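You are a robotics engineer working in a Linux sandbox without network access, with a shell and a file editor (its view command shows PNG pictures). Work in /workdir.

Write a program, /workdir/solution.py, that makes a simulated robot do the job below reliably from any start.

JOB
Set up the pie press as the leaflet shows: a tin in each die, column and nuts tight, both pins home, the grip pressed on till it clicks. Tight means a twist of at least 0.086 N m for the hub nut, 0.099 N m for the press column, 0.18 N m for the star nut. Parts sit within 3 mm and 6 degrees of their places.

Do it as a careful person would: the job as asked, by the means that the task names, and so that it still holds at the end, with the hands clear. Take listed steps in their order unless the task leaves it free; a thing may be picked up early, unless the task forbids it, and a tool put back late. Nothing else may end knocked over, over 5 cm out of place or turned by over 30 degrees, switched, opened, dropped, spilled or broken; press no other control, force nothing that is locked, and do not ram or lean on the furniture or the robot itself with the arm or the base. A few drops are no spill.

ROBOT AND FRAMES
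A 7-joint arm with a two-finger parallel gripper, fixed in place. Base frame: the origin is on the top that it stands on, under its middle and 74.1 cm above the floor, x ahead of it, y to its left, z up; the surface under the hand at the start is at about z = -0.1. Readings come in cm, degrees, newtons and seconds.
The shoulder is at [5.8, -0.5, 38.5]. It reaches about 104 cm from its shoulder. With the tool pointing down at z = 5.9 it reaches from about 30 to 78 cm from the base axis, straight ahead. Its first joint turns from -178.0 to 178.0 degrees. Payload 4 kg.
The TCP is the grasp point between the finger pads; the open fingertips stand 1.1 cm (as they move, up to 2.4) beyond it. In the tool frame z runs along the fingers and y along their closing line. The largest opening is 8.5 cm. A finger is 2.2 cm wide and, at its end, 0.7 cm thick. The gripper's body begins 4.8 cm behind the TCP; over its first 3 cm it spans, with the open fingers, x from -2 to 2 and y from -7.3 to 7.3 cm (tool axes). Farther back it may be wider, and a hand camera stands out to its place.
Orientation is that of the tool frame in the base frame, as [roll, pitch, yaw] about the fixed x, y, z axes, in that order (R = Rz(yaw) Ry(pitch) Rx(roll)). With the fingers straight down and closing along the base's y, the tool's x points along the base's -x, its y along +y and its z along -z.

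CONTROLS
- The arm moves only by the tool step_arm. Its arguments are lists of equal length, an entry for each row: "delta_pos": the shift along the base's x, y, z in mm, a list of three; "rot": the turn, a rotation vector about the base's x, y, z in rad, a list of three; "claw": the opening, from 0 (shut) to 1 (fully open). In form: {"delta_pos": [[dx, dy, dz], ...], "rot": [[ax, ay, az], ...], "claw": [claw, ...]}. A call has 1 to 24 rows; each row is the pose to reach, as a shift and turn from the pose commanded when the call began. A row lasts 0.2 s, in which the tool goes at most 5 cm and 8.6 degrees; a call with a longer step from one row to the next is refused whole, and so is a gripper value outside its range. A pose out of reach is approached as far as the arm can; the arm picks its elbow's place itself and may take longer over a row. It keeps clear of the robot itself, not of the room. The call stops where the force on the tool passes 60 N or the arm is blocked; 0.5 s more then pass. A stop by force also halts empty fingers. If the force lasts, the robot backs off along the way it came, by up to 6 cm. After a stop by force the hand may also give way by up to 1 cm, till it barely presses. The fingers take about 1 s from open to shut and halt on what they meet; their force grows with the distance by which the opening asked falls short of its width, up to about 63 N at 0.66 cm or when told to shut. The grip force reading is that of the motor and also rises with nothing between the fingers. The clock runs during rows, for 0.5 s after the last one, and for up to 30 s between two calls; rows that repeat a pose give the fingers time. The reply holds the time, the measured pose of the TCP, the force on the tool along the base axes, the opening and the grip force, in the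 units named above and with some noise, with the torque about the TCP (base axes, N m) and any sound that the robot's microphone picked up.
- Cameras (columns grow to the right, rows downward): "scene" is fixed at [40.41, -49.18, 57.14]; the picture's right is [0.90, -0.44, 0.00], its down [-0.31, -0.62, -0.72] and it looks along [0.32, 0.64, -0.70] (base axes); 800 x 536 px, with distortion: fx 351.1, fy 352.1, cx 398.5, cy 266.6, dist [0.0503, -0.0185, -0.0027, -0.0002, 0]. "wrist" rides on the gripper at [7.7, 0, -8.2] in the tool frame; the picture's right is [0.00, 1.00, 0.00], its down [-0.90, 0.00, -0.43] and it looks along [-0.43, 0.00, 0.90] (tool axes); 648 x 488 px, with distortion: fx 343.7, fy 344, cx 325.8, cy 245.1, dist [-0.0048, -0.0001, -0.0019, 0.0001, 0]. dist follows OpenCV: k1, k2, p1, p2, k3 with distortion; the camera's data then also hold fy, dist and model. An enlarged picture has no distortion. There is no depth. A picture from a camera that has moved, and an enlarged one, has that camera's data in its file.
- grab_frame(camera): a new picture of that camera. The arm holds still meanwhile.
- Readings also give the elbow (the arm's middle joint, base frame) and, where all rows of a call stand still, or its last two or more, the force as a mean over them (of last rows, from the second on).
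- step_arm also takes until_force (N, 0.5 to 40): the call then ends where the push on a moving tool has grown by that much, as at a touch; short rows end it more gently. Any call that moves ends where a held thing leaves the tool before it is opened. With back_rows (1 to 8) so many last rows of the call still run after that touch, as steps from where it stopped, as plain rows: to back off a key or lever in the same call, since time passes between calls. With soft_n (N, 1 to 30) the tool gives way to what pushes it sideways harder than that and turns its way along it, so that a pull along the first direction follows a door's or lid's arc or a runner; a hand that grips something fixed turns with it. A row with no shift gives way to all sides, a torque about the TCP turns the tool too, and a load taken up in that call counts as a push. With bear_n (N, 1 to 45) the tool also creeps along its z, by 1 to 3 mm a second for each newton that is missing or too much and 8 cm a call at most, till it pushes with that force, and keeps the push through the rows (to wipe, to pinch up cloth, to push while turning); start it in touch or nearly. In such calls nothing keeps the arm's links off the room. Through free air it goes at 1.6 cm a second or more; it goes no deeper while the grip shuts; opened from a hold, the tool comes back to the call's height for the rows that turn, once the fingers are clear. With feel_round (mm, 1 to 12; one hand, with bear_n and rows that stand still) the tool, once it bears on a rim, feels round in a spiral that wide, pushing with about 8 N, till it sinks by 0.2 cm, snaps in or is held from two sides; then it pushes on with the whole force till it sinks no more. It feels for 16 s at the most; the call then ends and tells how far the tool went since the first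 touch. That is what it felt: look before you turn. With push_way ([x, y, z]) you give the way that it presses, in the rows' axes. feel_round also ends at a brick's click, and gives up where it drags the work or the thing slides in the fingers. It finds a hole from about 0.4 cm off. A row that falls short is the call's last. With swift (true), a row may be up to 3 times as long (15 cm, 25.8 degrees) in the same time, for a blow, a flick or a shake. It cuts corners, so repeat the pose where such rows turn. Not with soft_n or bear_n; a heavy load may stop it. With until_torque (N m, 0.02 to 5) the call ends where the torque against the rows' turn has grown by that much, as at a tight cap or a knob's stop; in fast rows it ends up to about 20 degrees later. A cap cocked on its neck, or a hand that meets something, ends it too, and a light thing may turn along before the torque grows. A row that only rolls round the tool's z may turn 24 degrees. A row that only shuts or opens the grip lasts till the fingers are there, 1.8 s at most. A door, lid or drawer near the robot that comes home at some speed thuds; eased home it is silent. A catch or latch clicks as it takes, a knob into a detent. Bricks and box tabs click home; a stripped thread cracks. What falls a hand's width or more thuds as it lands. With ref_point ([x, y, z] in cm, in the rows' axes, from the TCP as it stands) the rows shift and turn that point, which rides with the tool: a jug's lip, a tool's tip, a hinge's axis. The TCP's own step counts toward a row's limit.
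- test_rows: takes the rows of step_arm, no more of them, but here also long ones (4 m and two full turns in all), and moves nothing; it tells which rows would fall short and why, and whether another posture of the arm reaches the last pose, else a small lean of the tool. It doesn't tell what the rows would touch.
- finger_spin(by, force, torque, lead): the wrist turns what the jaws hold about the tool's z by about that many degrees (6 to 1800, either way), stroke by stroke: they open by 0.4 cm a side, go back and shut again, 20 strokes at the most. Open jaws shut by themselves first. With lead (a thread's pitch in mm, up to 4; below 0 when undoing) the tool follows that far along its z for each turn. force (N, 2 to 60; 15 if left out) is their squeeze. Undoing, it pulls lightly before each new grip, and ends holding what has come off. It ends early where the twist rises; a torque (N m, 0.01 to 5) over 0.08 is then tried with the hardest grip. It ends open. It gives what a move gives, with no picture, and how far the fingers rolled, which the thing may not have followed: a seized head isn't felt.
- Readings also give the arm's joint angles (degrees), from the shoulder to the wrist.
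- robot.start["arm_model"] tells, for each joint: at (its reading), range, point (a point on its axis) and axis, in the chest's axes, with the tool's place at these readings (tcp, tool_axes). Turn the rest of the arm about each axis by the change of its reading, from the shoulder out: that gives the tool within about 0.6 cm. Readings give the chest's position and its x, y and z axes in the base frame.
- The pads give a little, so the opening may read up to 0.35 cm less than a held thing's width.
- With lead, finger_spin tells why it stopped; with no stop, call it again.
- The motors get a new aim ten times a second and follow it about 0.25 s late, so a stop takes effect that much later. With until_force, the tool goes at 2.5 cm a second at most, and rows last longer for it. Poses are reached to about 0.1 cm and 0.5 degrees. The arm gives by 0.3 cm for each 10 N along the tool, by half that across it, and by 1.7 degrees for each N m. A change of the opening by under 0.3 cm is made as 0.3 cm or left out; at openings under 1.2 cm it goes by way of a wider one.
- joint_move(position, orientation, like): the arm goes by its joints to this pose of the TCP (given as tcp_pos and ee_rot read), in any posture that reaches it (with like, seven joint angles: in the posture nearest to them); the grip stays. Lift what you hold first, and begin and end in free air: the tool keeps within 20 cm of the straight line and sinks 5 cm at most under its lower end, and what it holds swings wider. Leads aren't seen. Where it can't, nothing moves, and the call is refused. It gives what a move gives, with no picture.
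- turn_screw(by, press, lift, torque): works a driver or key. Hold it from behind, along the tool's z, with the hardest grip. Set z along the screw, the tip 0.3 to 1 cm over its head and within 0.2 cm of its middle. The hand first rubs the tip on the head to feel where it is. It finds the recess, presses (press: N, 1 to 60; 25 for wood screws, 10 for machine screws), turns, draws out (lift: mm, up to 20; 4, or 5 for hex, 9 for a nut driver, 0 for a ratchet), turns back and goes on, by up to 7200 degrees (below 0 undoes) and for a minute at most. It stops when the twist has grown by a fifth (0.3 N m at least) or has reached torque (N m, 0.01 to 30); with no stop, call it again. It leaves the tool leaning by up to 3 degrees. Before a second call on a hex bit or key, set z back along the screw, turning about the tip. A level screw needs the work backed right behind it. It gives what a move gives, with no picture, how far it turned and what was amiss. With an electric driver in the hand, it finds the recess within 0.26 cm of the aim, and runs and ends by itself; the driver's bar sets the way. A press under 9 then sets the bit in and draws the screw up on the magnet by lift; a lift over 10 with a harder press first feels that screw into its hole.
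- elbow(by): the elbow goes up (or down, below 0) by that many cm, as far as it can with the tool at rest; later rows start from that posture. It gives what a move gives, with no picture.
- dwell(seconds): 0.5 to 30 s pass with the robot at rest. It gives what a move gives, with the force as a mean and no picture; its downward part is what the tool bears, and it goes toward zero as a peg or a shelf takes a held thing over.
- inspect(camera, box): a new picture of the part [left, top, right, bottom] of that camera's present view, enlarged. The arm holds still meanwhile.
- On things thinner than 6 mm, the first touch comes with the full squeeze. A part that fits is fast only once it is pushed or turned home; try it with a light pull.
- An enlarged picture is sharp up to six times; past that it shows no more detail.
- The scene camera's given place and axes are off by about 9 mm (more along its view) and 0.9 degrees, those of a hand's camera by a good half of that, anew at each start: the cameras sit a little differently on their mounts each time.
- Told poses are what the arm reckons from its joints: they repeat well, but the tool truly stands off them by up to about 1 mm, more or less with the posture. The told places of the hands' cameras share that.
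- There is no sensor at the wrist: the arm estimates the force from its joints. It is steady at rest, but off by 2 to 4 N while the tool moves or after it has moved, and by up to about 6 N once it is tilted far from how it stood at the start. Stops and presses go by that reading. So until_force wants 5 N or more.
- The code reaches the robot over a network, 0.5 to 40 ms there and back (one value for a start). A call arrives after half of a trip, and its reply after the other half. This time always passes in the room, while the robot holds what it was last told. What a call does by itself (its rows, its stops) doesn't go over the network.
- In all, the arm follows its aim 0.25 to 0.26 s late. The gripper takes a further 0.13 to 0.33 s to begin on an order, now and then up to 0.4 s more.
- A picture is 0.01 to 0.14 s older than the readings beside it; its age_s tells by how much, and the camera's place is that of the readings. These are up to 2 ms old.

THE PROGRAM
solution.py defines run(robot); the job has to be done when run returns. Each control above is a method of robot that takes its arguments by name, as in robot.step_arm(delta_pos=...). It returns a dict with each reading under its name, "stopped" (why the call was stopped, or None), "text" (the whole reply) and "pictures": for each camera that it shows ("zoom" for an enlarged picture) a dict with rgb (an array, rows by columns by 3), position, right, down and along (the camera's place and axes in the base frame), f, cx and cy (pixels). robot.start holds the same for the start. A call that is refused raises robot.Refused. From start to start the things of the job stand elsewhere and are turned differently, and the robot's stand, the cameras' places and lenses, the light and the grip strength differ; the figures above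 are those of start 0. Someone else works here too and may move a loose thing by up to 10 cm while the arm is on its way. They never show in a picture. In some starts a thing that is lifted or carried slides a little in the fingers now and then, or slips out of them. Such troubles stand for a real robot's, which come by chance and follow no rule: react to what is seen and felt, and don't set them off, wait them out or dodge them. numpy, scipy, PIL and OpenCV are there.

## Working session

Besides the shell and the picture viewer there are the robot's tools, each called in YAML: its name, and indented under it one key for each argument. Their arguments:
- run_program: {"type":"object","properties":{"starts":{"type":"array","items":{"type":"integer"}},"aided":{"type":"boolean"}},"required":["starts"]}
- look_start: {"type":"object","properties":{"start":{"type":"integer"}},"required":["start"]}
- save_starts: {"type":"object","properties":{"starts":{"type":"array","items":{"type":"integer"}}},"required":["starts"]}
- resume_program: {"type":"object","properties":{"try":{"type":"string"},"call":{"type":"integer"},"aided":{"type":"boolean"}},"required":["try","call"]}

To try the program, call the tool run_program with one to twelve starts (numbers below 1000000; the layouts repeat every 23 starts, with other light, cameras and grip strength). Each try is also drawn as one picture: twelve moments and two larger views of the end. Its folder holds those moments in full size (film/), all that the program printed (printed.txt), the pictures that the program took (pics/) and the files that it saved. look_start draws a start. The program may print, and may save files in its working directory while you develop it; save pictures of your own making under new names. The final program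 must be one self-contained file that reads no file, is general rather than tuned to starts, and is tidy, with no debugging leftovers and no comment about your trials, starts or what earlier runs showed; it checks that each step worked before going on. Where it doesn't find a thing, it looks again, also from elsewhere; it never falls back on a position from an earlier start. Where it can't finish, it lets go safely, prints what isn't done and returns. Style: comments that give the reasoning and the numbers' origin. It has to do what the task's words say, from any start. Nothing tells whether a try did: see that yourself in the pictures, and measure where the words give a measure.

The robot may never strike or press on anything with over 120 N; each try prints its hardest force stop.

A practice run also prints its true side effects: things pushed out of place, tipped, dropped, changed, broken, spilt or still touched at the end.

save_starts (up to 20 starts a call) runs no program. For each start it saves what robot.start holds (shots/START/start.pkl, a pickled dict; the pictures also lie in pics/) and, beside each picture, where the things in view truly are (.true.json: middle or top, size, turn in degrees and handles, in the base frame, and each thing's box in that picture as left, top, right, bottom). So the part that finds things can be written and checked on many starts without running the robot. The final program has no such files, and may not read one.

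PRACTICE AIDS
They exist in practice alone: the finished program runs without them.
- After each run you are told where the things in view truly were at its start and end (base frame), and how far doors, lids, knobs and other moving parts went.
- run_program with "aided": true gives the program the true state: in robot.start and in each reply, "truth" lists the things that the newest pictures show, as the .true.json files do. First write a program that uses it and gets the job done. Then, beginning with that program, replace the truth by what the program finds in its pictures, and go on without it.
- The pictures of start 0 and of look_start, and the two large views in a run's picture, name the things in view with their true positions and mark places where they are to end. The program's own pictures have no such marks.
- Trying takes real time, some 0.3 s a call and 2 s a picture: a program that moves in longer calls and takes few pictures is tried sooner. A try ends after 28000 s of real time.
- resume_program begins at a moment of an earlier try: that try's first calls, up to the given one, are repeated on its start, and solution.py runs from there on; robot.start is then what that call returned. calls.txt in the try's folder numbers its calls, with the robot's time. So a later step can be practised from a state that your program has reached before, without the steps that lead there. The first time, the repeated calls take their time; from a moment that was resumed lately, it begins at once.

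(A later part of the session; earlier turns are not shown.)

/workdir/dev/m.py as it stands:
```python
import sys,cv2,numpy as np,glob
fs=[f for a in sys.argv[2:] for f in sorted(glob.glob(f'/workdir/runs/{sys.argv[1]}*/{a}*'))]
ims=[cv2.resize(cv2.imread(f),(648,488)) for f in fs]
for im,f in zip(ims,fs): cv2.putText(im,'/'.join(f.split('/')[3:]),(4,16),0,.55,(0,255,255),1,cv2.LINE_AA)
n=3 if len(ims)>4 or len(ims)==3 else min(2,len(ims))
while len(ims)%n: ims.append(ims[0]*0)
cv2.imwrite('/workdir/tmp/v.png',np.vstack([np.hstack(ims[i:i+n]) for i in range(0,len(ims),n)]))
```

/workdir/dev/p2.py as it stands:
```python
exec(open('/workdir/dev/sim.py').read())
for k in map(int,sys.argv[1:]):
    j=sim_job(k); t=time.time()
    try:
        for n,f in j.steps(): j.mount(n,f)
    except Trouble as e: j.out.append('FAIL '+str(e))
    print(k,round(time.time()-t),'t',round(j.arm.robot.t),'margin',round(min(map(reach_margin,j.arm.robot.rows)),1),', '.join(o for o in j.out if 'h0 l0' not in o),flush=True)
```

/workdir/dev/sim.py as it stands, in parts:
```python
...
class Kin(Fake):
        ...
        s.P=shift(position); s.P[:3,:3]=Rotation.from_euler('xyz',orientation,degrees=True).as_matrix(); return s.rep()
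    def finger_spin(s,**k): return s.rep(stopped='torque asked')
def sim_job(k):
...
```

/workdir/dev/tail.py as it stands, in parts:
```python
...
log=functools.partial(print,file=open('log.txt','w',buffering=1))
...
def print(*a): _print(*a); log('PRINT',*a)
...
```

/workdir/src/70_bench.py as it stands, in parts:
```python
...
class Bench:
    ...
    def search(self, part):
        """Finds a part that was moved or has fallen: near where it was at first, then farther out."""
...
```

run_program:
  starts: [100,101,102,103,104,105,106,107,108,109,110,111]
  aided: true

```text
start 100: the program ran to its end; ended at 1548 s after 577 calls; force stops 0; side effects: none; picture: runs/025_start100/film.png
truly, at the start (base frame, cm): thrust washer middle [71.5, -17.6, 2.3], turned 136.0 degrees; turntable middle [81.6, -29.4, 3.9], turned 136.0 degrees; index pin middle [60.8, 15.4, 3.6], turned 136.0 degrees; pie die middle [98.8, -20.9, 2.7], turned 136.0 degrees; pie tin middle [42.7, 33.3, 2.4], turned 136.0 degrees; pie die middle [92.3, -14.7, 2.7], turned 136.0 degrees; pie tin middle [49.2, 27.1, 2.4], turned 136.0 degrees; pie die middle [85.8, -8.5, 2.7], turned 136.0 degrees; pie tin middle [55.7, 20.9, 2.4], turned 136.0 degrees; pie die middle [76.6, -10.8, 2.7], turned 136.0 degrees; pie tin middle [36.8, 27.2, 2.4], turned 136.0 degrees; column sleeve middle [37.0, 4.9, 4.4], turned 136.0 degrees; press punch middle [31.0, 21.0, 6.2], turned 136.0 degrees; press head middle [34.0, 12.7, 4.5], turned 136.0 degrees; press lever middle [50.0, 6.9, 2.8], turned 136.0 degrees; pivot pin middle [44.6, 21.2, 2.9], turned 27.0 degrees
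truly, at the end (base frame, cm): turntable middle [61.9, -3.0, 5.2], turned 137.0 degrees; index pin middle [61.7, 4.0, 4.2], turned 109.0 degrees; pie die middle [58.0, 0.6, 4.9], turned 137.0 degrees; pie tin middle [65.6, 1.0, 5.9], turned 107.0 degrees; pie die middle [65.5, 0.9, 4.9], turned 74.0 degrees; pie tin middle [66.0, -6.6, 5.8], turned 88.0 degrees; pie die middle [65.9, -6.7, 4.9], turned 95.0 degrees; pie tin middle [58.3, -7.1, 5.8], turned 100.0 degrees; pie die middle [58.3, -7.0, 4.8], turned 78.0 degrees; pie tin middle [58.0, 0.7, 5.8], turned 80.0 degrees; column sleeve middle [53.8, -11.5, 7.0], turned 125.0 degrees; press punch middle [58.4, -7.1, 9.7], turned 103.0 degrees; press head middle [56.0, -9.4, 13.3], turned 134.0 degrees; press lever middle [58.6, -6.9, 15.2], turned 135.0 degrees; pivot pin middle [55.7, -8.9, 15.3], turned -132.0 degrees; hub nut middle [61.9, -3.0, 7.9], turned 160.0 degrees
Trying the hub nut again: the hub nut is not in the fingers.
Trying the grip again: the grip sits askew.
Trying the grip again: the grip sits askew.
Trying the grip again: the grip sits askew.
Trying the grip again: the grip sits askew.
Stopped: the grip sits askew. Not fitted: grip.

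start 101: the program ran to its end; ended at 1510 s after 573 calls; force stops 0; side effects: none; picture: runs/025_start101/film.png
truly, at the start (base frame, cm): thrust washer middle [71.6, -15.8, 2.3], turned 138.0 degrees; turntable middle [82.1, -27.3, 3.9], turned 138.0 degrees; index pin middle [60.0, 16.8, 3.7], turned 138.0 degrees; pie die middle [99.0, -18.3, 2.7], turned 138.0 degrees; pie tin middle [41.4, 34.3, 2.5], turned 138.0 degrees; pie die middle [92.3, -12.3, 2.7], turned 138.0 degrees; pie tin middle [48.0, 28.2, 2.5], turned 138.0 degrees; pie die middle [85.6, -6.2, 2.7], turned 138.0 degrees; pie tin middle [54.7, 22.2, 2.5], turned 138.0 degrees; pie die middle [76.6, -8.8, 2.7], turned 138.0 degrees; pie tin middle [35.7, 27.9, 2.5], turned 138.0 degrees; column sleeve middle [36.5, 5.7, 4.5], turned 138.0 degrees; press punch middle [30.0, 21.6, 6.2], turned 138.0 degrees; press head middle [33.3, 13.3, 4.6], turned 138.0 degrees; press lever middle [49.4, 8.1, 2.9], turned 138.0 degrees; pivot pin middle [43.5, 22.2, 3.0], turned 28.0 degrees
truly, at the end (base frame, cm): turntable middle [61.6, -1.5, 5.2], turned 138.0 degrees; index pin middle [61.3, 5.5, 4.2], turned 138.0 degrees; pie die middle [57.6, 2.1, 4.9], turned 138.0 degrees; pie tin middle [65.2, 2.5, 5.9], turned 108.0 degrees; pie die middle [65.3, 2.4, 5.0], turned 78.0 degrees; pie tin middle [65.6, -5.1, 5.9], turned 86.0 degrees; pie die middle [65.6, -5.2, 4.9], turned 98.0 degrees; pie tin middle [58.1, -5.6, 5.8], turned 88.0 degrees; pie die middle [58.0, -5.5, 4.9], turned 88.0 degrees; pie tin middle [57.6, 2.1, 5.9], turned 80.0 degrees; column sleeve middle [53.7, -10.3, 7.1], turned 125.0 degrees; press punch middle [58.2, -5.6, 9.7], turned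 98.0 degrees; press head middle [55.8, -8.0, 13.3], turned 137.0 degrees; press lever middle [58.3, -5.4, 15.3], turned 138.0 degrees; pivot pin middle [55.6, -7.5, 15.4], turned -133.0 degrees; hub nut middle [61.6, -1.5, 8.0], turned 159.0 degrees
Trying the tin 4 again: the tin 4 is not in the fingers.
Trying the grip again: the grip sits askew.
Trying the grip again: the grip sits askew.
Trying the grip again: the grip sits askew.
Trying the grip again: the grip sits askew.
Stopped: the grip sits askew. Not fitted: grip.

start 102: the program ran to its end; ended at 1504 s after 553 calls; force stops 0; side effects: none; picture: runs/025_start102/film.png
truly, at the start (base frame, cm): thrust washer middle [71.3, -23.5, 2.2], turned 131.0 degrees; turntable middle [80.4, -36.1, 3.8], turned 131.0 degrees; index pin middle [63.7, 10.4, 3.6], turned 131.0 degrees; pie die middle [98.2, -29.2, 2.6], turned 131.0 degrees; pie tin middle [47.3, 29.9, 2.4], turned 131.0 degrees; pie die middle [92.3, -22.4, 2.6], turned 131.0 degrees; pie tin middle [53.2, 23.1, 2.4], turned 131.0 degrees; pie die middle [86.4, -15.6, 2.6], turned 131.0 degrees; pie tin middle [59.1, 16.3, 2.4], turned 131.0 degrees; pie die middle [77.1, -17.1, 2.6], turned 131.0 degrees; pie tin middle [40.9, 24.3, 2.4], turned 131.0 degrees; column sleeve middle [39.0, 2.1, 4.4], turned 131.0 degrees; press punch middle [34.5, 18.7, 6.1], turned 131.0 degrees; press head middle [36.7, 10.1, 4.5], turned 131.0 degrees; press lever middle [52.1, 3.0, 2.8], turned 131.0 degrees; pivot pin middle [48.0, 17.7, 2.9], turned 21.0 degrees
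truly, at the end (base frame, cm): turntable middle [63.1, -8.0, 5.1], turned 131.0 degrees; index pin middle [63.5, -1.1, 4.1], turned 132.0 degrees; pie die middle [59.5, -4.0, 4.8], turned 119.0 degrees; pie tin middle [67.0, -4.5, 5.8], turned 94.0 degrees; pie die middle [67.1, -4.5, 4.9], turned 62.0 degrees; pie tin middle [66.6, -12.1, 5.8], turned 83.0 degrees; pie die middle [66.7, -12.1, 4.8], turned 92.0 degrees; pie tin middle [59.2, -11.7, 5.7], turned 94.0 degrees; pie die middle [59.1, -11.6, 4.8], turned 51.0 degrees; pie tin middle [59.5, -4.0, 5.8], turned 71.0 degrees; column sleeve middle [54.3, -15.8, 7.0], turned 124.0 degrees; press punch middle [59.2, -11.7, 9.6], turned 92.0 degrees; press head middle [56.6, -13.9, 13.2], turned 129.0 degrees; press lever middle [59.4, -11.5, 15.1], turned 129.0 degrees; pivot pin middle [56.4, -13.3, 15.3], turned -140.0 degrees; hub nut middle [63.1, -8.0, 7.9], turned 141.0 degrees
Trying the grip again: the grip sits askew.
Trying the grip again: the grip sits askew.
Trying the grip again: the grip sits askew.
Trying the grip again: the grip sits askew.
Stopped: the grip sits askew. Not fitted: grip.

start 103: the program ran to its end; ended at 317 s after 109 calls; force stops 0; side effects: none; picture: runs/025_start103/film.png
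truly, at the start (base frame, cm): thrust washer middle [70.8, -26.9, 2.4], turned 129.0 degrees; turntable middle [79.3, -40.0, 4.0], turned 129.0 degrees; index pin middle [64.7, 7.2, 3.7], turned 129.0 degrees; pie die middle [97.4, -33.8, 2.8], turned 129.0 degrees; pie tin middle [49.2, 27.5, 2.5], turned 129.0 degrees; pie die middle [91.8, -26.8, 2.8], turned 129.0 degrees; pie tin middle [54.8, 20.4, 2.5], turned 129.0 degrees; pie die middle [86.2, -19.7, 2.8], turned 129.0 degrees; pie tin middle [60.4, 13.4, 2.5], turned 129.0 degrees; pie die middle [76.8, -20.8, 2.8], turned 129.0 degrees; pie tin middle [42.5, 22.2, 2.5], turned 129.0 degrees; column sleeve middle [39.7, 0.1, 4.5], turned 129.0 degrees; press punch middle [35.9, 16.9, 6.3], turned 129.0 degrees; press head middle [37.8, 8.2, 4.6], turned 129.0 degrees; press lever middle [52.8, 0.3, 2.9], turned 129.0 degrees; pivot pin middle [49.4, 15.2, 3.0], turned 19.0 degrees
truly, at the end (base frame, cm): thrust washer middle [63.3, -11.1, 3.4], turned 126.0 degrees; turntable middle [79.3, -40.0, 4.0], turned 129.0 degrees; index pin middle [64.7, 7.2, 3.7], turned 129.0 degrees; pie die middle [97.4, -33.8, 2.8], turned 129.0 degrees; pie tin middle [49.2, 27.5, 2.5], turned 129.0 degrees; pie die middle [91.8, -26.8, 2.8], turned 129.0 degrees; pie tin middle [54.8, 20.4, 2.5], turned 129.0 degrees; pie die middle [86.2, -19.7, 2.8], turned 129.0 degrees; pie tin middle [60.4, 13.4, 2.5], turned 129.0 degrees; pie die middle [76.8, -20.8, 2.8], turned 129.0 degrees; pie tin middle [42.5, 22.2, 2.5], turned 129.0 degrees; column sleeve middle [54.1, -18.5, 7.1], turned 120.0 degrees; press punch middle [35.9, 16.9, 6.3], turned 129.0 degrees; press head middle [37.8, 8.2, 4.6], turned 129.0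 degrees; press lever middle [52.8, 0.3, 2.9], turned 129.0 degrees; pivot pin middle [49.3, 15.2, 3.0], turned 40.0 degrees
Trying the washer again: the washer is not in the fingers.
Trying the washer again: the fingers can't get at the washer.
Trying the washer again: the fingers can't get at the washer.
Trying the washer again: the fingers can't get at the washer.
Stopped: the fingers can't get at the washer. Not fitted: washer, turntable, hub nut, index pin, die 1, die 2, die 3, die 4, tin 1, tin 2, tin 3, tin 4, punch, head, lever, star nut, pivot pin, grip.

start 104: the simulator could not run this start; take another

start 105: the program ran to its end; ended at 1569 s after 607 calls; force stops 0; side effects: none; picture: runs/025_start105/film.png
truly, at the start (base frame, cm): thrust washer middle [72.1, -21.2, 1.5], turned 134.0 degrees; turntable middle [81.8, -33.3, 3.1], turned 134.0 degrees; index pin middle [62.7, 12.2, 2.9], turned 134.0 degrees; pie die middle [99.3, -25.5, 1.9], turned 134.0 degrees; pie tin middle [45.3, 30.8, 1.7], turned 134.0 degrees; pie die middle [93.0, -19.0, 1.9], turned 134.0 degrees; pie tin middle [51.6, 24.4, 1.7], turned 134.0 degrees; pie die middle [86.7, -12.6, 1.9], turned 134.0 degrees; pie tin middle [57.8, 17.9, 1.7], turned 134.0 degrees; pie die middle [77.5, -14.5, 1.9], turned 134.0 degrees; pie tin middle [39.2, 24.9, 1.7], turned 134.0 degrees; column sleeve middle [38.5, 2.6, 3.7], turned 134.0 degrees; press punch middle [33.1, 19.0, 5.4], turned 134.0 degrees; press head middle [35.8, 10.5, 3.8], turned 134.0 degrees; press lever middle [51.6, 4.2, 2.1], turned 134.0 degrees; pivot pin middle [46.7, 18.7, 2.2], turned 24.0 degrees
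truly, at the end (base frame, cm): turntable middle [63.1, -6.2, 4.4], turned 135.0 degrees; index pin middle [63.2, 0.8, 3.5], turned 136.0 degrees; pie die middle [59.3, -2.4, 4.1], turned 136.0 degrees; pie tin middle [66.9, -2.4, 5.2], turned 97.0 degrees; pie die middle [66.9, -2.4, 4.2], turned 74.0 degrees; pie tin middle [66.9, -10.0, 5.1], turned 84.0 degrees; pie die middle [67.0, -10.0, 4.1], turned 99.0 degrees; pie tin middle [59.3, -10.0, 5.0], turned 94.0 degrees; pie die middle [59.4, -10.0, 4.0], turned 65.0 degrees; pie tin middle [59.3, -2.4, 5.1], turned 76.0 degrees; column sleeve middle [54.7, -14.5, 6.3], turned 116.0 degrees; press punch middle [59.3, -10.0, 8.9], turned 96.0 degrees; press head middle [56.9, -12.3, 12.5], turned 134.0 degrees; press lever middle [59.5, -9.8, 14.4], turned 134.0 degrees; pivot pin middle [56.7, -11.8, 14.6], turned -136.0 degrees; hub nut middle [63.2, -6.2, 7.2], turned 157.0 degrees
Trying the tin 3 again: the tin 3 is not in the fingers.
Trying the star nut again: the star nut is not in the fingers.
Trying the grip again: the grip sits askew.
Trying the grip again: the grip sits askew.
Trying the grip again: the grip sits askew.
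Trying the grip again: the grip sits askew.
Stopped: the grip sits askew. Not fitted: grip.

start 106: the program ran to its end; ended at 1491 s after 552 calls; force stops 0; side effects: none; picture: runs/025_start106/film.png
truly, at the start (base frame, cm): thrust washer middle [70.0, -21.3, 2.1], turned 133.0 degrees; turntable middle [79.5, -33.6, 3.7], turned 133.0 degrees; index pin middle [61.3, 12.3, 3.5], turned 133.0 degrees; pie die middle [97.1, -26.1, 2.5], turned 133.0 degrees; pie tin middle [44.3, 31.3, 2.3], turned 133.0 degrees; pie die middle [91.0, -19.5, 2.5], turned 133.0 degrees; pie tin middle [50.4, 24.7, 2.3], turned 133.0 degrees; pie die middle [84.8, -12.9, 2.5], turned 133.0 degrees; pie tin middle [56.5, 18.1, 2.3], turned 133.0 degrees; pie die middle [75.6, -14.7, 2.5], turned 133.0 degrees; pie tin middle [38.1, 25.5, 2.3], turned 133.0 degrees; column sleeve middle [36.9, 3.3, 4.2], turned 133.0 degrees; press punch middle [31.8, 19.7, 6.0], turned 133.0 degrees; press head middle [34.4, 11.2, 4.4], turned 133.0 degrees; press lever middle [50.0, 4.5, 2.7], turned 133.0 degrees; pivot pin middle [45.4, 19.1, 2.8], turned 23.0 degrees
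truly, at the end (base frame, cm): turntable middle [61.4, -6.1, 5.0], turned 134.0 degrees; index pin middle [61.5, 0.9, 4.0], turned 135.0 degrees; pie die middle [57.6, -2.3, 4.7], turned 136.0 degrees; pie tin middle [65.2, -2.4, 5.7], turned 104.0 degrees; pie die middle [65.2, -2.4, 4.7], turned 76.0 degrees; pie tin middle [65.1, -10.0, 5.6], turned 82.0 degrees; pie die middle [65.1, -9.9, 4.7], turned 97.0 degrees; pie tin middle [57.6, -10.0, 5.6], turned 93.0 degrees; pie die middle [57.5, -9.9, 4.6], turned 95.0 degrees; pie tin middle [57.6, -2.3, 5.6], turned 76.0 degrees; column sleeve middle [52.7, -14.2, 6.8], turned 125.0 degrees; press punch middle [57.7, -10.1, 9.5], turned 95.0 degrees; press head middle [55.1, -12.2, 13.1], turned 129.0 degrees; press lever middle [57.9, -9.9, 15.0], turned 130.0 degrees; pivot pin middle [54.9, -11.6, 15.2], turned -142.0 degrees; hub nut middle [61.4, -6.1, 7.7], turned 154.0 degrees
Trying the grip again: the grip sits askew.
Trying the grip again: the grip sits askew.
Trying the grip again: the grip sits askew.
Trying the grip again: the grip sits askew.
Stopped: the grip sits askew. Not fitted: grip.

start 107: the program ran to its end; ended at 1473 s after 538 calls; force stops 0; side effects: none; picture: runs/025_start107/film.png
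truly, at the start (base frame, cm): thrust washer middle [72.6, -18.1, 1.9], turned 136.0 degrees; turntable middle [82.7, -29.9, 3.5], turned 136.0 degrees; index pin middle [62.2, 15.0, 3.3], turned 136.0 degrees; pie die middle [99.9, -21.5, 2.3], turned 136.0 degrees; pie tin middle [44.2, 33.1, 2.1], turned 136.0 degrees; pie die middle [93.4, -15.3, 2.3], turned 136.0 degrees; pie tin middle [50.7, 26.9, 2.1], turned 136.0 degrees; pie die middle [86.9, -9.0, 2.3], turned 136.0 degrees; pie tin middle [57.1, 20.6, 2.1], turned 136.0 degrees; pie die middle [77.8, -11.3, 2.3], turned 136.0 degrees; pie tin middle [38.3, 27.0, 2.1], turned 136.0 degrees; column sleeve middle [38.3, 4.8, 4.1], turned 136.0 degrees; press punch middle [32.4, 20.9, 5.8], turned 136.0 degrees; press head middle [35.4, 12.5, 4.2], turned 136.0 degrees; press lever middle [51.3, 6.7, 2.5], turned 136.0 degrees; pivot pin middle [46.0, 21.0, 2.6], turned 26.0 degrees
truly, at the end (base frame, cm): turntable middle [63.2, -3.3, 4.8], turned 136.0 degrees; index pin middle [63.0, 3.7, 3.8], turned 136.0 degrees; pie die middle [59.2, 0.4, 4.5], turned 135.0 degrees; pie tin middle [67.3, 1.1, 6.4], turned 128.0 degrees; pie die middle [67.0, 0.6, 4.5], turned 78.0 degrees; pie tin middle [67.1, -7.2, 5.5], turned 86.0 degrees; pie die middle [67.1, -7.1, 4.5], turned 96.0 degrees; pie tin middle [59.5, -7.3, 5.4], turned 98.0 degrees; pie die middle [59.5, -7.3, 4.5], turned 73.0 degrees; pie tin middle [59.2, 0.4, 5.5], turned 76.0 degrees; column sleeve middle [54.9, -11.8, 6.7], turned 127.0 degrees; press punch middle [59.5, -7.3, 9.3], turned 97.0 degrees; press head middle [57.1, -9.7, 12.9], turned 135.0 degrees; press lever middle [59.7, -7.1, 14.9], turned 135.0 degrees; pivot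 pin middle [56.8, -9.1, 14.9], turned -125.0 degrees; hub nut middle [63.2, -3.3, 7.6], turned 147.0 degrees
Trying the grip again: the grip sits askew.
Trying the grip again: the grip sits askew.
Trying the grip again: the grip does not show in the fingers.
Trying the grip again: the fingers can't get at the grip.
Stopped: the fingers can't get at the grip. Not fitted: grip.

start 108: the program ran to its end; ended at 1612 s after 634 calls; force stops 0; side effects: none; picture: runs/025_start108/film.png
truly, at the start (base frame, cm): thrust washer middle [69.8, -23.8, 1.8], turned 132.0 degrees; turntable middle [79.1, -36.3, 3.4], turned 132.0 degrees; index pin middle [61.6, 9.9, 3.1], turned 132.0 degrees; pie die middle [96.8, -29.0, 2.2], turned 132.0 degrees; pie tin middle [44.9, 29.1, 1.9], turned 132.0 degrees; pie die middle [90.8, -22.4, 2.2], turned 132.0 degrees; pie tin middle [50.9, 22.5, 1.9], turned 132.0 degrees; pie die middle [84.7, -15.7, 2.2], turned 132.0 degrees; pie tin middle [56.9, 15.8, 1.9], turned 132.0 degrees; pie die middle [75.5, -17.4, 2.2], turned 132.0 degrees; pie tin middle [38.6, 23.4, 1.9], turned 132.0 degrees; column sleeve middle [37.1, 1.2, 3.9], turned 132.0 degrees; press punch middle [32.3, 17.7, 5.7], turned 132.0 degrees; press head middle [34.7, 9.1, 4.0], turned 132.0 degrees; press lever middle [50.2, 2.3, 2.3], turned 132.0 degrees; pivot pin middle [45.8, 16.9, 2.4], turned 22.0 degrees
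truly, at the end (base frame, cm): turntable middle [61.4, -8.5, 4.7], turned 132.0 degrees; index pin middle [61.7, -1.5, 3.6], turned 133.0 degrees; pie die middle [57.8, -4.5, 4.4], turned 132.0 degrees; pie tin middle [65.3, -4.8, 5.4], turned 96.0 degrees; pie die middle [65.4, -4.9, 4.4], turned 73.0 degrees; pie tin middle [65.1, -12.5, 5.3], turned 82.0 degrees; pie die middle [65.0, -12.5, 4.4], turned 94.0 degrees; pie tin middle [57.4, -12.1, 5.3], turned 93.0 degrees; pie die middle [57.3, -12.1, 4.3], turned 72.0 degrees; pie tin middle [57.7, -4.5, 5.3], turned 55.0 degrees; column sleeve middle [52.6, -16.5, 6.5], turned 100.0 degrees; press punch middle [57.4, -12.2, 9.2], turned 93.0 degrees; press head middle [54.9, -14.4, 12.8], turned 132.0 degrees; press lever middle [57.6, -11.9, 14.7], turned 132.0 degrees; pivot pin middle [54.8, -13.9, 14.8], turned -138.0 degrees; hub nut middle [61.4, -8.5, 7.4], turned -29.0 degrees
Trying the tin 3 again: the tin 3 is not in the fingers.
Trying the tin 4 again: the tin 4 is not in the fingers.
Trying the grip again: the grip sits askew.
Trying the grip again: the grip sits askew.
Trying the grip again: the grip sits askew.
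Trying the grip again: the grip sits askew.
Stopped: the grip sits askew. Not fitted: grip.

start 109: the program ran to its end; ended at 1503 s after 568 calls; force stops 0; side effects: none; picture: runs/025_start109/film.png
truly, at the start (base frame, cm): thrust washer middle [74.3, -14.1, 1.7], turned 138.0 degrees; turntable middle [84.9, -25.5, 3.3], turned 138.0 degrees; index pin middle [62.4, 18.5, 3.1], turned 138.0 degrees; pie die middle [101.7, -16.3, 2.1], turned 138.0 degrees; pie tin middle [43.6, 35.8, 1.9], turned 138.0 degrees; pie die middle [95.0, -10.3, 2.1], turned 138.0 degrees; pie tin middle [50.4, 29.8, 1.9], turned 138.0 degrees; pie die middle [88.2, -4.4, 2.1], turned 138.0 degrees; pie tin middle [57.1, 23.8, 1.9], turned 138.0 degrees; pie die middle [79.2, -7.1, 2.1], turned 138.0 degrees; pie tin middle [38.0, 29.4, 1.9], turned 138.0 degrees; column sleeve middle [39.0, 7.1, 3.9], turned 138.0 degrees; press punch middle [32.4, 23.0, 5.6], turned 138.0 degrees; press head middle [35.7, 14.8, 4.0], turned 138.0 degrees; press lever middle [51.9, 9.7, 2.3], turned 138.0 degrees; pivot pin middle [45.9, 23.7, 2.4], turned 29.0 degrees
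truly, at the end (base frame, cm): turntable middle [64.2, 0.2, 4.6], turned 140.0 degrees; index pin middle [63.7, 7.2, 3.7], turned 142.0 degrees; pie die middle [60.1, 3.6, 4.3], turned 129.0 degrees; pie tin middle [67.7, 4.2, 5.4], turned 108.0 degrees; pie die middle [67.7, 4.3, 4.4], turned 71.0 degrees; pie tin middle [68.4, -3.4, 5.3], turned 86.0 degrees; pie die middle [68.3, -3.3, 4.3], turned 101.0 degrees; pie tin middle [60.8, -3.9, 5.2], turned 97.0 degrees; pie die middle [60.7, -3.9, 4.2], turned 70.0 degrees; pie tin middle [60.1, 3.8, 5.3], turned 57.0 degrees; column sleeve middle [56.3, -8.7, 6.5], turned 130.0 degrees; press punch middle [60.8, -4.0, 9.1], turned 99.0 degrees; press head middle [58.5, -6.5, 12.7], turned 136.0 degrees; press lever middle [60.9, -3.7, 14.6], turned 138.0 degrees; pivot pin middle [58.3, -5.9, 14.8], turned -133.0 degrees; hub nut middle [64.2, 0.2, 7.4], turned 151.0 degrees
Trying the grip again: the grip sits askew.
Trying the grip again: the grip sits askew.
Trying the grip again: the grip sits askew.
Trying the grip again: the grip sits askew.
Stopped: the grip sits askew. Not fitted: grip.

start 110: the program ran to its end; ended at 1546 s after 579 calls; force stops 0; side effects: none; picture: runs/025_start110/film.png
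truly, at the start (base frame, cm): thrust washer middle [69.8, -23.3, 1.6], turned 131.0 degrees; turntable middle [78.9, -35.9, 3.2], turned 131.0 degrees; index pin middle [62.2, 10.5, 2.9], turned 131.0 degrees; pie die middle [96.7, -29.0, 2.0], turned 131.0 degrees; pie tin middle [45.7, 30.1, 1.7], turned 131.0 degrees; pie die middle [90.8, -22.2, 2.0], turned 131.0 degrees; pie tin middle [51.7, 23.3, 1.7], turned 131.0 degrees; pie die middle [84.9, -15.4, 2.0], turned 131.0 degrees; pie tin middle [57.6, 16.5, 1.7], turned 131.0 degrees; pie die middle [75.6, -16.9, 2.0], turned 131.0 degrees; pie tin middle [39.3, 24.5, 1.7], turned 131.0 degrees; column sleeve middle [37.5, 2.3, 3.7], turned 131.0 degrees; press punch middle [32.9, 18.9, 5.4], turned 131.0 degrees; press head middle [35.2, 10.2, 3.8], turned 131.0 degrees; press lever middle [50.6, 3.1, 2.1], turned 131.0 degrees; pivot pin middle [46.5, 17.8, 2.2], turned 21.0 degrees
truly, at the end (base frame, cm): turntable middle [61.6, -7.9, 4.4], turned 132.0 degrees; index pin middle [62.1, -0.9, 3.4], turned 132.0 degrees; pie die middle [58.1, -3.9, 4.2], turned 129.0 degrees; pie tin middle [65.6, -4.4, 5.1], turned 103.0 degrees; pie die middle [65.7, -4.3, 4.2], turned 69.0 degrees; pie tin middle [65.2, -11.9, 5.1], turned 81.0 degrees; pie die middle [65.2, -11.9, 4.1], turned 97.0 degrees; pie tin middle [57.6, -11.5, 5.0], turned 90.0 degrees; pie die middle [57.6, -11.5, 4.1], turned 78.0 degrees; pie tin middle [58.1, -3.8, 5.1], turned 76.0 degrees; column sleeve middle [52.7, -15.6, 6.3], turned 122.0 degrees; press punch middle [57.8, -11.6, 8.9], turned 91.0 degrees; press head middle [55.2, -13.8, 12.6], turned 129.0 degrees; press lever middle [58.0, -11.5, 14.5], turned 129.0 degrees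; pivot pin middle [54.9, -13.1, 14.6], turned -141.0 degrees; hub nut middle [61.7, -7.8, 7.2], turned 153.0 degrees
Trying the tin 4 again: the tin 4 is not in the fingers.
Trying the grip again: the grip sits askew.
Trying the grip again: the grip sits askew.
Trying the grip again: the grip sits askew.
Trying the grip again: the grip sits askew.
Stopped: the grip sits askew. Not fitted: grip.

start 111: the program ran to its end; ended at 1578 s after 602 calls; force stops 0; side effects: none; picture: runs/025_start111/film.png
truly, at the start (base frame, cm): thrust washer middle [73.6, -12.0, 1.6], turned 140.0 degrees; turntable middle [84.4, -23.2, 3.2], turned 140.0 degrees; index pin middle [61.0, 20.3, 2.9], turned 140.0 degrees; pie die middle [101.0, -13.7, 2.0], turned 140.0 degrees; pie tin middle [41.9, 37.2, 1.7], turned 140.0 degrees; pie die middle [94.2, -7.9, 2.0], turned 140.0 degrees; pie tin middle [48.8, 31.4, 1.7], turned 140.0 degrees; pie die middle [87.3, -2.0, 2.0], turned 140.0 degrees; pie tin middle [55.6, 25.6, 1.7], turned 140.0 degrees; pie die middle [78.3, -4.9, 2.0], turned 140.0 degrees; pie tin middle [36.4, 30.7, 1.7], turned 140.0 degrees; column sleeve middle [37.9, 8.5, 3.7], turned 140.0 degrees; press punch middle [30.9, 24.3, 5.4], turned 140.0 degrees; press head middle [34.4, 16.1, 3.8], turned 140.0 degrees; press lever middle [50.7, 11.3, 2.1], turned 140.0 degrees; pivot pin middle [44.5, 25.2, 2.2], turned 30.0 degrees
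truly, at the end (base frame, cm): turntable middle [63.2, 2.1, 4.5], turned 141.0 degrees; index pin middle [62.6, 9.0, 3.5], turned 153.0 degrees; pie die middle [59.1, 5.5, 4.1], turned 140.0 degrees; pie tin middle [66.6, 6.3, 5.2], turned 111.0 degrees; pie die middle [66.6, 6.3, 4.2], turned 76.0 degrees; pie tin middle [67.4, -1.3, 5.1], turned 91.0 degrees; pie die middle [67.4, -1.3, 4.2], turned 90.0 degrees; pie tin middle [59.8, -2.1, 5.0], turned 90.0 degrees; pie die middle [59.8, -2.1, 4.1], turned 69.0 degrees; pie tin middle [59.0, 5.5, 5.1], turned 83.0 degrees; column sleeve middle [55.5, -6.9, 6.3], turned 113.0 degrees; press punch middle [59.9, -2.1, 8.9], turned 101.0 degrees; press head middle [57.6, -4.6, 12.6], turned 138.0 degrees; press lever middle [60.1, -2.0, 14.5], turned 138.0 degrees; pivot pin middle [57.4, -4.1, 14.6], turned -132.0 degrees; hub nut middle [63.2, 2.1, 7.2], turned 152.0 degrees
Trying the die 3 again: the hand did not arrive (out of reach).
Trying the grip again: the grip sits askew.
Trying the grip again: the grip sits askew.
Trying the grip again: the grip sits askew.
Trying the grip again: the grip sits askew.
Stopped: the grip sits askew. Not fitted: grip.
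```

```bash
cd /workdir; for s in 102 106; do sed -e 's/  */ /g' runs/025_start$s/log.txt | cut -c1-200 | sed -n '/state pivotpin/,$p' | head -34; done; python3 dev/m.py 025_start102 $(ls runs/025_start102 | grep '^o.*grip' | head -6 | cut -c1-4)
```

```text
=== state pivotpin call 422 t 1295.0 real 2011
 s98 lever [0.8, 0.81] [ 0.12 -0.13 -0.01 0.02 -0.02 -1.36] T[ 0.04 -0.02 -0.01] tilt 91 yaw 130.0
take grip hold 0 lean 0 twist 29 load 0.66 call 425
 s99 grip [0.78, 0.79] [ 0.11 0.02 0. 0. -0. 0.11] 
 gripped 2.32 35.6 [1.0, -2.3, -1.1] [ 30 53 27 109 -49 28 74]
 h100 grip [0.78, 0.79] [-0.01 0. -0.04 0. 0.04 0.04] 
 h101 grip [0.72, 0.73] [ 0.02 -0.03 0. -0. 0.12 -0.03] 
 offer [-0.04 -0.01 0.07] [ 12 59 38 64 -35 67 65]
 push [0. 0.01 0.03] dF [-0.71 -1.7 -0.72] 2.32 35.7 call 438
 h102 grip [0.72, 0.72] [ 0. 0.02 -0.01 -0. 0.06 -0.04] 
 !call 440 step_arm {'heard': 'snap'} [11.8, 55.1, 39.6, 74.4, -35.9, 62.9, 71.7] [40.21, 6.41, 62.19]
 push 12 [0.04 0.05 0.15] dF [0.24 1.3 4.1 ] 2.32 35.7 call 440
 s103 grip [0.74, 0.76] [-0.03 0.01 -0.31 -1.46 1.76 -0.02] 
PRINT Trying the grip again: the grip sits askew.
LET GO call 443
 !call 447 joint_move {} [26.1, 28.5, 33.1, 79.2, -15.3, 76.8, 97.5] [24.6, 8.38, 75.3]
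press again 0.92 [-0.01 -0. 0. 0. 0. -0.03]
 s104 lever [0.76, 0.88] [-0.09 -0.04 -0.02 0.02 -0.07 -0.15] T[ 0.01 -0.11 -0.08] tilt 93 yaw 130.0
take grip hold 0 lean 2 twist 47 load 0.8 call 452
 s105 grip [0.74, 0.78] [ 0. 0.01 0. 0. 0. -0.07] 
 gripped 2.32 34.8 [-1.3, -1.4, -2.7] [ 11 56 38 71 -33 64 68]
 !moved 460 press head [-0.18 8.62 10.75] 0 129.0
 !moved 460 press lever [-0.3 4.99 13.55] 79 130.0
 !moved 460 pivot pin [ 0.26 8.36 12.85] 90 -141.0
 h106 grip [0.31, 0.72] [-0.18 -0.04 0.01 -0. 0.62 -0.05] WIDE [-0.04 -0.01 0.35 -0.1 12.84 -0.92] 
 !call 461 step_arm {'heard': 'pop'} [12.7, 67.1, 41.3, 45.6, -28.3, 84.9, 53.3] [44.11, 7.91, 54.4]
 h107 grip [0.21, 0.76] [-0.1 0.03 -0.01 0. 0.14 0.02] WIDE [ 0.08 -0.02 0.17 0.13 12.97 0.38] 
 offer [-0.01 0. 0.17] [ 12 67 41 45 -28 84 53]
 push [-0.02 -0.01 0.05] dF [-1.69 0.5 -2.04] 2.32 35.5 call 465
 h108 grip [0.78, 0.79] [ 0. 0.01 -0. -0.03 -0.07 -0.06] 
 !call 467 step_arm {'heard': 'snap'} [13.5, 71.7, 46.0, 40.3, -23.5, 94.6, 52.7] [45.19, 8.61, 51.31]
 push 12 [0.05 0.1 0.13] dF [0.02 0.8 1.7 ] 2.32 35.0 call 467
 s109 grip [0.67, 0.86] [ 0.04 0.08 -0.23 -1.49 1.81 0.01] WIDE [-0.07 0. -0.36 -2.24 2.28 0.07] 
PRINT Trying the grip again: the grip sits askew.
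=== state pivotpin call 421 t 1285.0 real 2000
 s98 lever [0.75, 0.71] [ 0.12 -0.1 -0.03 0. -0.03 -1.09] T[-0.08 0.01 -0.04] tilt 91 yaw 131.0
take grip hold 0 lean 0 twist 28 load 0.64 call 424
 s99 grip [0.78, 0.82] [ 0.01 0. 0. 0. -0. 0.09] 
 gripped 2.3 67.3 [3.0, -2.0, 3.6] [ 31 52 24 113 -51 25 76]
 h100 grip [0.8, 0.8] [-0.04 0.04 -0.02 -0. 0.01 0.09] 
 h101 grip [0.72, 0.72] [ 0.03 -0.05 0.01 -0. 0.03 0.01] 
 offer [ 0.09 -0. 0.02] [ 15 56 38 70 -35 64 66]
 push [-0. 0.04 0.03] dF [-2.02 0.1 1.68] 2.3 67.5 call 437
 h102 grip [0.72, 0.73] [-0.02 0.02 0.01 -0. -0.03 0.06] 
 !call 439 step_arm {'heard': 'snap'} [14.2, 52.6, 38.3, 80.0, -35.1, 59.3, 73.0] [38.81, 7.61, 63.7]
 push 12 [-0.01 0.05 0.19] dF [ 1.06 -1.4 1.07] 2.3 67.8 call 439
 s103 grip [0.66, 0.77] [-0.01 -0.05 -0.24 -0.36 0.41 0.17] WIDE [ 0.01 -0.03 -0.33 -2.2 1.69 0.06] 
PRINT Trying the grip again: the grip sits askew.
LET GO call 442
 !call 446 joint_move {} [26.8, 28.6, 34.5, 79.4, -16.2, 76.7, 97.9] [24.51, 8.61, 75.32]
press again 0.93 [-0.04 -0.01 0. 0. 0. -0.05]
 s104 lever [0.7, 0.82] [-0.01 -0.04 0.01 -0. 0.05 -1. ] T[ 0.08 -0.03 -0.04] tilt 93 yaw 132.0
take grip hold 0 lean 3 twist 47 load 0.79 call 451
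 s105 grip [0.79, 0.79] [-0.01 0.01 0. 0. -0. -0.06] 
 gripped 2.3 67.0 [3.4, -2.8, 0.2] [ 15 54 39 77 -33 61 69]
 !moved 459 press lever [-0.25 5.01 13.16] 77 132.0
 h106 grip [0.32, 0.78] [-0.14 -0.01 -0.02 0. -0.05 0.01] WIDE [ 0.02 0.05 0.29 -0.09 14.97 -0.7 ] 
 !call 460 step_arm {'heard': 'pop'} [16.7, 66.5, 42.4, 49.4, -27.1, 84.3, 52.7] [43.3, 10.51, 54.89]
 h107 grip [0.27, 0.81] [ 0.02 0. -0.01 0. -0.28 0. ] WIDE [ 0.07 -0.05 0.14 0.15 9.14 0.43] 
 offer [0.02 0.02 0.17] [ 16 66 42 49 -27 84 52]
 push [0.01 0.02 0. ] dF [-0.71 -0.5 -0.87] 2.3 69.4 call 464
 h108 grip [0.81, 0.81] [-0.02 -0.01 -0.01 -0.02 0.02 -0.05] 
 !call 466 step_arm {'heard': 'snap'} [17.9, 68.0, 45.4, 50.7, -22.8, 88.2, 54.1] [43.51, 11.29, 53.81]
 push 12 [0.05 0.04 0.06] dF [0.29 0.3 1.82] 2.3 69.3 call 466
 s109 grip [0.67, 0.85] [ 0.1 -0.07 -0.24 -1.32 1.56 -0.33] WIDE [ 0. -0.16 -0.39 -1.52 2.7 -0.37] 
PRINT Trying the grip again: the grip sits askew.
LET GO call 469
 !call 472 step_arm {'out of reach, approached as far as the arm can': 'row 2 (row 2: joint 6 at its end (1 is at the shoulder); short by 3.2 cm and 0.0 degrees)'} [6.7, 68.0, 17.4, 13.5, 0.4, 117.4, 
```

View /workdir/tmp/v.png

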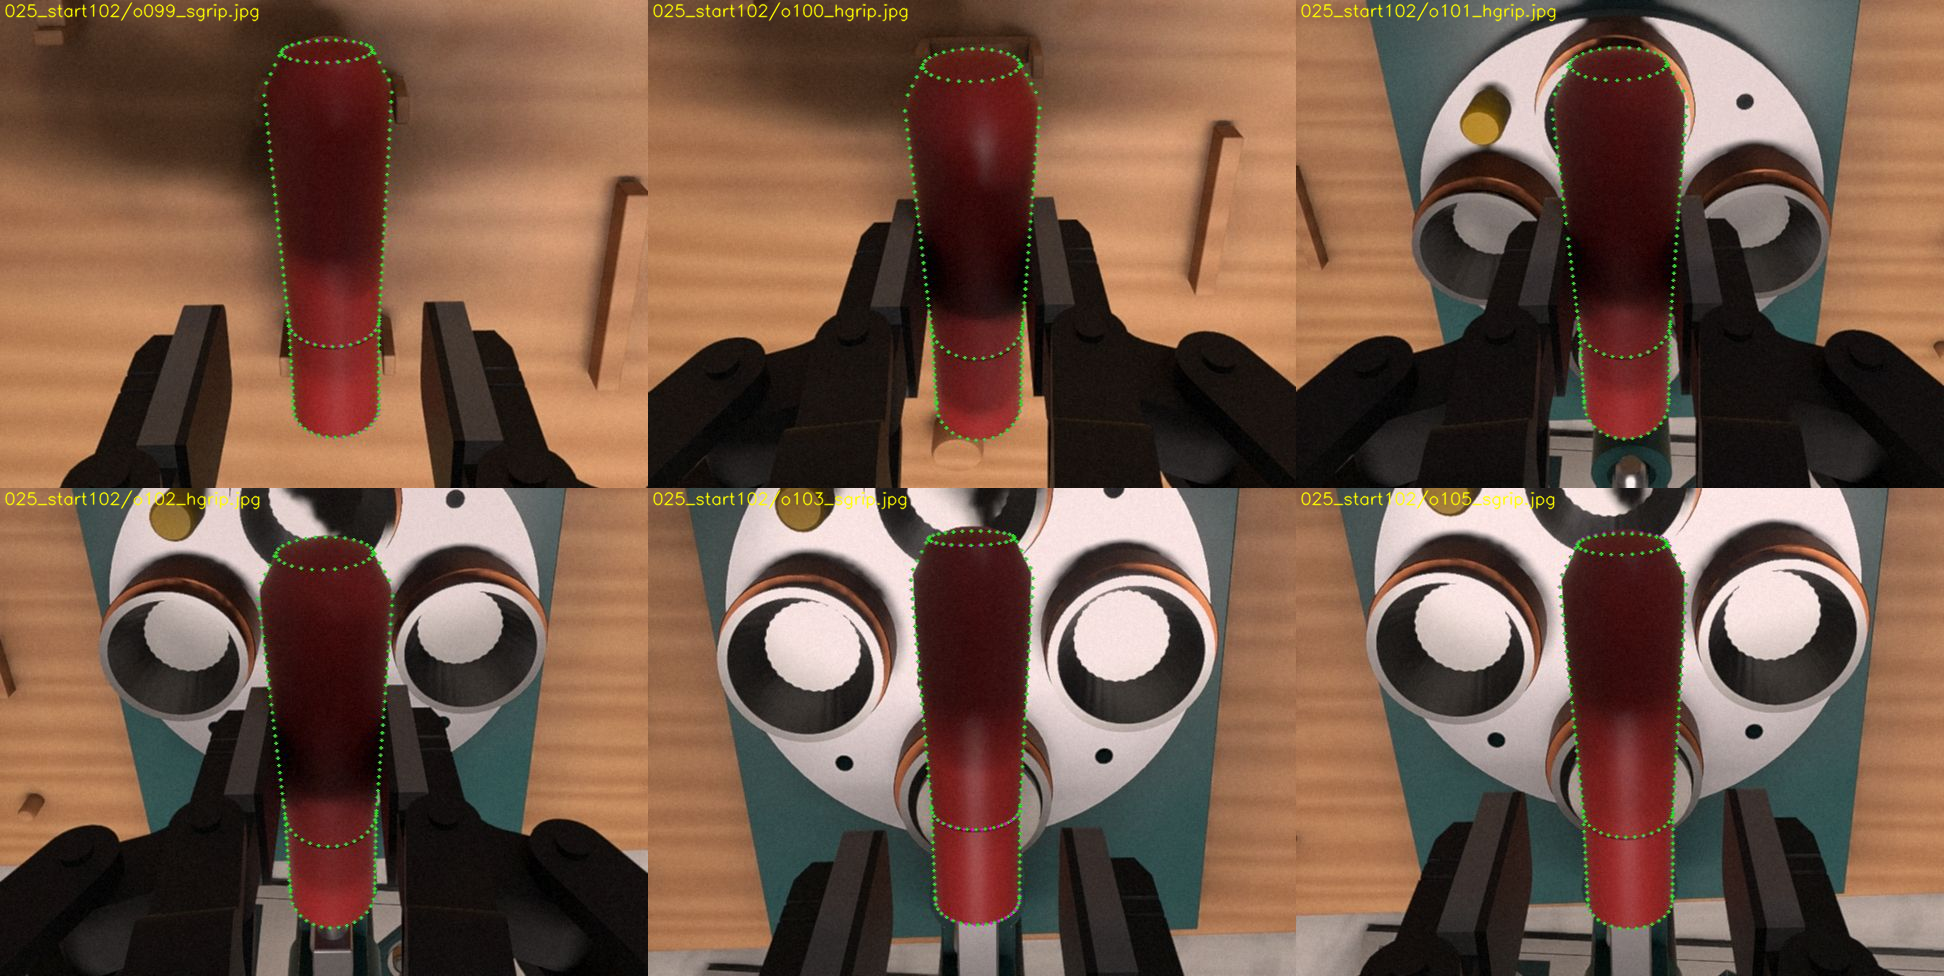

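```bash
cd /workdir && cat > dev/ev.py <<'E'
# events in the logs of a batch:  ev.py RUN [stop-pattern]
import sys,glob,re
for d in sorted(glob.glob(f'/workdir/runs/{sys.argv[1]}*')):
    try: L=[re.sub(' +',' ',l.rstrip()).replace('[ ','[') for l in open(d+'/log.txt')]
    except OSError: continue
    print('##',d.split('/')[-1],L[-1][:60]); pushes=0; part=''
    for l in L:
        if len(sys.argv)>2 and sys.argv[2] in l: break
        if l.startswith('take'): pushes=0; part=l
        if l.startswith(' push'): pushes+=1
        if l.startswith('===') and pushes>(2 if 'lever' in l or 'grip' in l else 1): print(' pushes',pushes,l[10:])
        show=any(k in l for k in('PRINT','SEARCH','!moved','NONE','Error','NOTE')) or ('!call' in l and not any(k in l for k in('joint_move {}','elbow {}',"spin {'fingers",'torque asked',"'snap'}")))
        m=re.search(r'WIDE \[(.*?)\]',l)
        if m:
            v=[abs(float(x)) for x in m[1].split()]; show|=max(v[:3])>.22 or max(v[3:5])>2.5
        m=re.search(r'^ [hs]\d.* T\[(.*?)\]',l)
        if m: show|=max(abs(float(x)) for x in m[1].split())>.2
        if show: print(l.replace("'stopped': 'stopped in ","").replace('; the commanded pose is now the measured one','').replace('out of reach, approached as far as the arm can','OOR').replace(' (1 is at the shoulder)','')[:190])
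E
python3 dev/ev.py 025 'state pivotpin'
```

```text
## 025_start100 END real 2429
 !call 113 step_arm {row 1: the held thing left the tool'} [-4.1, 70.7, 43.2, 58.6, -45.1, 65.6, 50.4] [45.7, -3.61, 51.99]
PRINT Trying the hub nut again: the hub nut is not in the fingers.
SEARCH hub nut call 120
 !moved 351 press punch [-0.09 5.42 10.56] 0 101.0
 h84 punch [0.42, 0.54] [0.13 -0.02 0.01 -0.04 0.35 -0. ] WIDE [-0.26 -0. 0.46 0.19 3.07 -0. ] T[-0.12 -0.03 -0.13] tilt 0 yaw 101.0
 h85 punch [0.58, 0.79] [0.05 0.01 0. -0.04 -0.03 0. ] WIDE [0.25 0.01 0.18 0.03 -3.12 -0. ] T[-0.02 -0.02 -0.03] tilt 3 yaw 101.0
 !moved 370 press head [0.07 8.74 19.86] 3 136.0
 h89 head [0.5, 0.72] [0.09 -0.01 0.07 0.15 0.91 -0.13] WIDE [-0.1 -0.04 0.33 -0.11 4.39 -0.12] T[-0.01 -0.05 -0.08] tilt 3 yaw 136.0
## 025_start101 END real 2438
 !call 232 step_arm {'OOR': 'row 3 (row 3: joint 4, 6 at its end; short by 3.0 cm and 0.0 degrees)'} [-23.8, 87.7, -75.2, 145.0, -37.5, -117.2, 53.0] [44.0, -17.91, 40.79]
 !call 303 step_arm {row 4: the held thing left the tool'} [59.1, 46.0, 23.1, 114.6, -37.7, 27.4, 60.6] [22.11, 25.79, 67.48]
PRINT Trying the tin 4 again: the tin 4 is not in the fingers.
SEARCH tin 4 call 310
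 !moved 368 press head [-0.07 8.72 19.73] 4 138.0
 h88 head [0.41, 0.74] [0.12 0.01 0.04 -0.01 0.29 0.01] WIDE [-0.09 0.01 0.45 0. 4.77 0.05] T[-0.04 -0.03 -0.07] tilt 4 yaw 138.0
## 025_start102 END real 2323
## 025_start103 END real 384
 !call 70 step_arm {row 15: the held thing left the tool'} [9.5, 58.9, 41.2, 76.6, -40.9, 59.5, 57.5] [41.9, 5.3, 59.93]
PRINT Trying the washer again: the washer is not in the fingers.
 !moved 78 thrust washer [0.01 0.04 0.2 ] 0 126.0
SEARCH washer call 78
PRINT Trying the washer again: the fingers can't get at the washer.
PRINT Trying the washer again: the fingers can't get at the washer.
PRINT Trying the washer again: the fingers can't get at the washer.
PRINT Stopped: the fingers can't get at the washer. Not fitted: washer, turntable, hub nut, index pin, die 1, die 2, die 3, die 4, tin 1, tin 2, tin 3, tin 4, punch, head, lever, star nut, p
## 025_start105 END real 2469
 !moved 93 turntable [0.02 0.05 8.81] 1 132.0
 h18 turntable [0.38, 0.92] [-0.2 0.03 0.05 -0.15 0.19 0.07] WIDE [-0.33 0.01 0.24 -1.72 1.04 1.13] T[0.01 -0. -0.06] tilt 1 yaw 132.0
 !call 235 step_arm {'OOR': 'row 4 (row 4: joint 4, 6 at its end; short by 3.7 cm and 0.0 degrees)'} [-26.3, 85.2, -66.8, 144.9, -30.9, -117.4, 47.9] [43.09, -19.39, 42.62]
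 !call 284 step_arm {row 3: the held thing left the tool'} [54.7, 55.1, 27.1, 96.4, -37.3, 37.9, 57.0] [26.49, 27.9, 62.31]
PRINT Trying the tin 3 again: the tin 3 is not in the fingers.
SEARCH tin 3 call 291
 pushes 3 lever call 403 t 1055.2 real 1565
 !call 413 step_arm {row 8: the held thing left the tool'} [26.1, 34.5, 21.1, 134.4, -42.8, 17.4, 89.8] [27.8, 9.99, 72.99]
PRINT Trying the star nut again: the star nut is not in the fingers.
SEARCH star nut call 420
## 025_start106 END real 2335
## 025_start107 END real 2315
## 025_start108 END real 2464
 !call 289 step_arm {row 4: the held thing left the tool'} [54.0, 53.1, 27.4, 99.4, -37.2, 37.2, 56.8] [26.31, 27.01, 63.51]
PRINT Trying the tin 3 again: the tin 3 is not in the fingers.
SEARCH tin 3 call 296
 !moved 329 pie tin [33.65 -10.41 -0.67] 0 131.0
 s76 tin 4 [0.19, 0.21] [0.29 0.46 -0. 0. 0. 0. ] NONE [-0.19 0.64 -0.2 -7.29 0.87 0.02] T[-5.36 -5.91 -0. ] tilt 0 yaw 131.0
SEARCH tin 4 call 329
 !call 344 step_arm {row 3: the held thing left the tool'} [47.2, 52.5, 26.7, 102.9, -38.7, 34.4, 64.3] [29.29, 24.19, 63.92]
PRINT Trying the tin 4 again: the tin 4 is not in the fingers.
SEARCH tin 4 call 351
## 025_start109 END real 2365
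 !moved 302 pie tin [31.47 -10.13 -0.67] 0 138.0
 s68 tin 4 [0.1, 0.13] [-0.15 -0.15 -0. 0. 0. -0. ] NONE [-0.58 0.79 -0.35 -8.18 -8.41 -0.05] T[-7.53 -5.63 -0. ] tilt 0 yaw 138.0
SEARCH tin 4 call 302
## 025_start110 END real 2492
 !call 308 step_arm {row 4: the held thing left the tool'} [53.0, 47.6, 24.4, 113.7, -41.0, 27.7, 63.5] [25.3, 24.6, 66.69]
PRINT Trying the tin 4 again: the tin 4 is not in the fingers.
SEARCH tin 4 call 315
## 025_start111 END real 2479
 pushes 4 turntable call 115 t 331.6 real 494
 !call 221 step_arm {'OOR': 'row 13 (row 13: joint 7 at its end; short by 0.3 cm and 1.0 degrees)'} [30.2, 89.3, 84.3, 60.6, 91.1, -56.0, -175.7] [42.9, 20.2, 38.3]
 !call 222 step_arm {'OOR': 'row 2 (row 2: joint 7 at its end; short by 0.8 cm and 2.0 degrees)'} [30.3, 88.5, 82.8, 61.1, 92.3, -55.0, -175.3] [42.89, 20.31, 38.99]
 !call 223 step_arm {'OOR': 'row 2 (row 2: joint 7 at its end; short by 0.8 cm and 2.0 degrees)'} [30.8, 88.9, 84.0, 62.0, 90.8, -55.6, -175.2] [42.7, 20.61, 38.6]
PRINT Trying the die 3 again: the hand did not arrive (out of reach).
```

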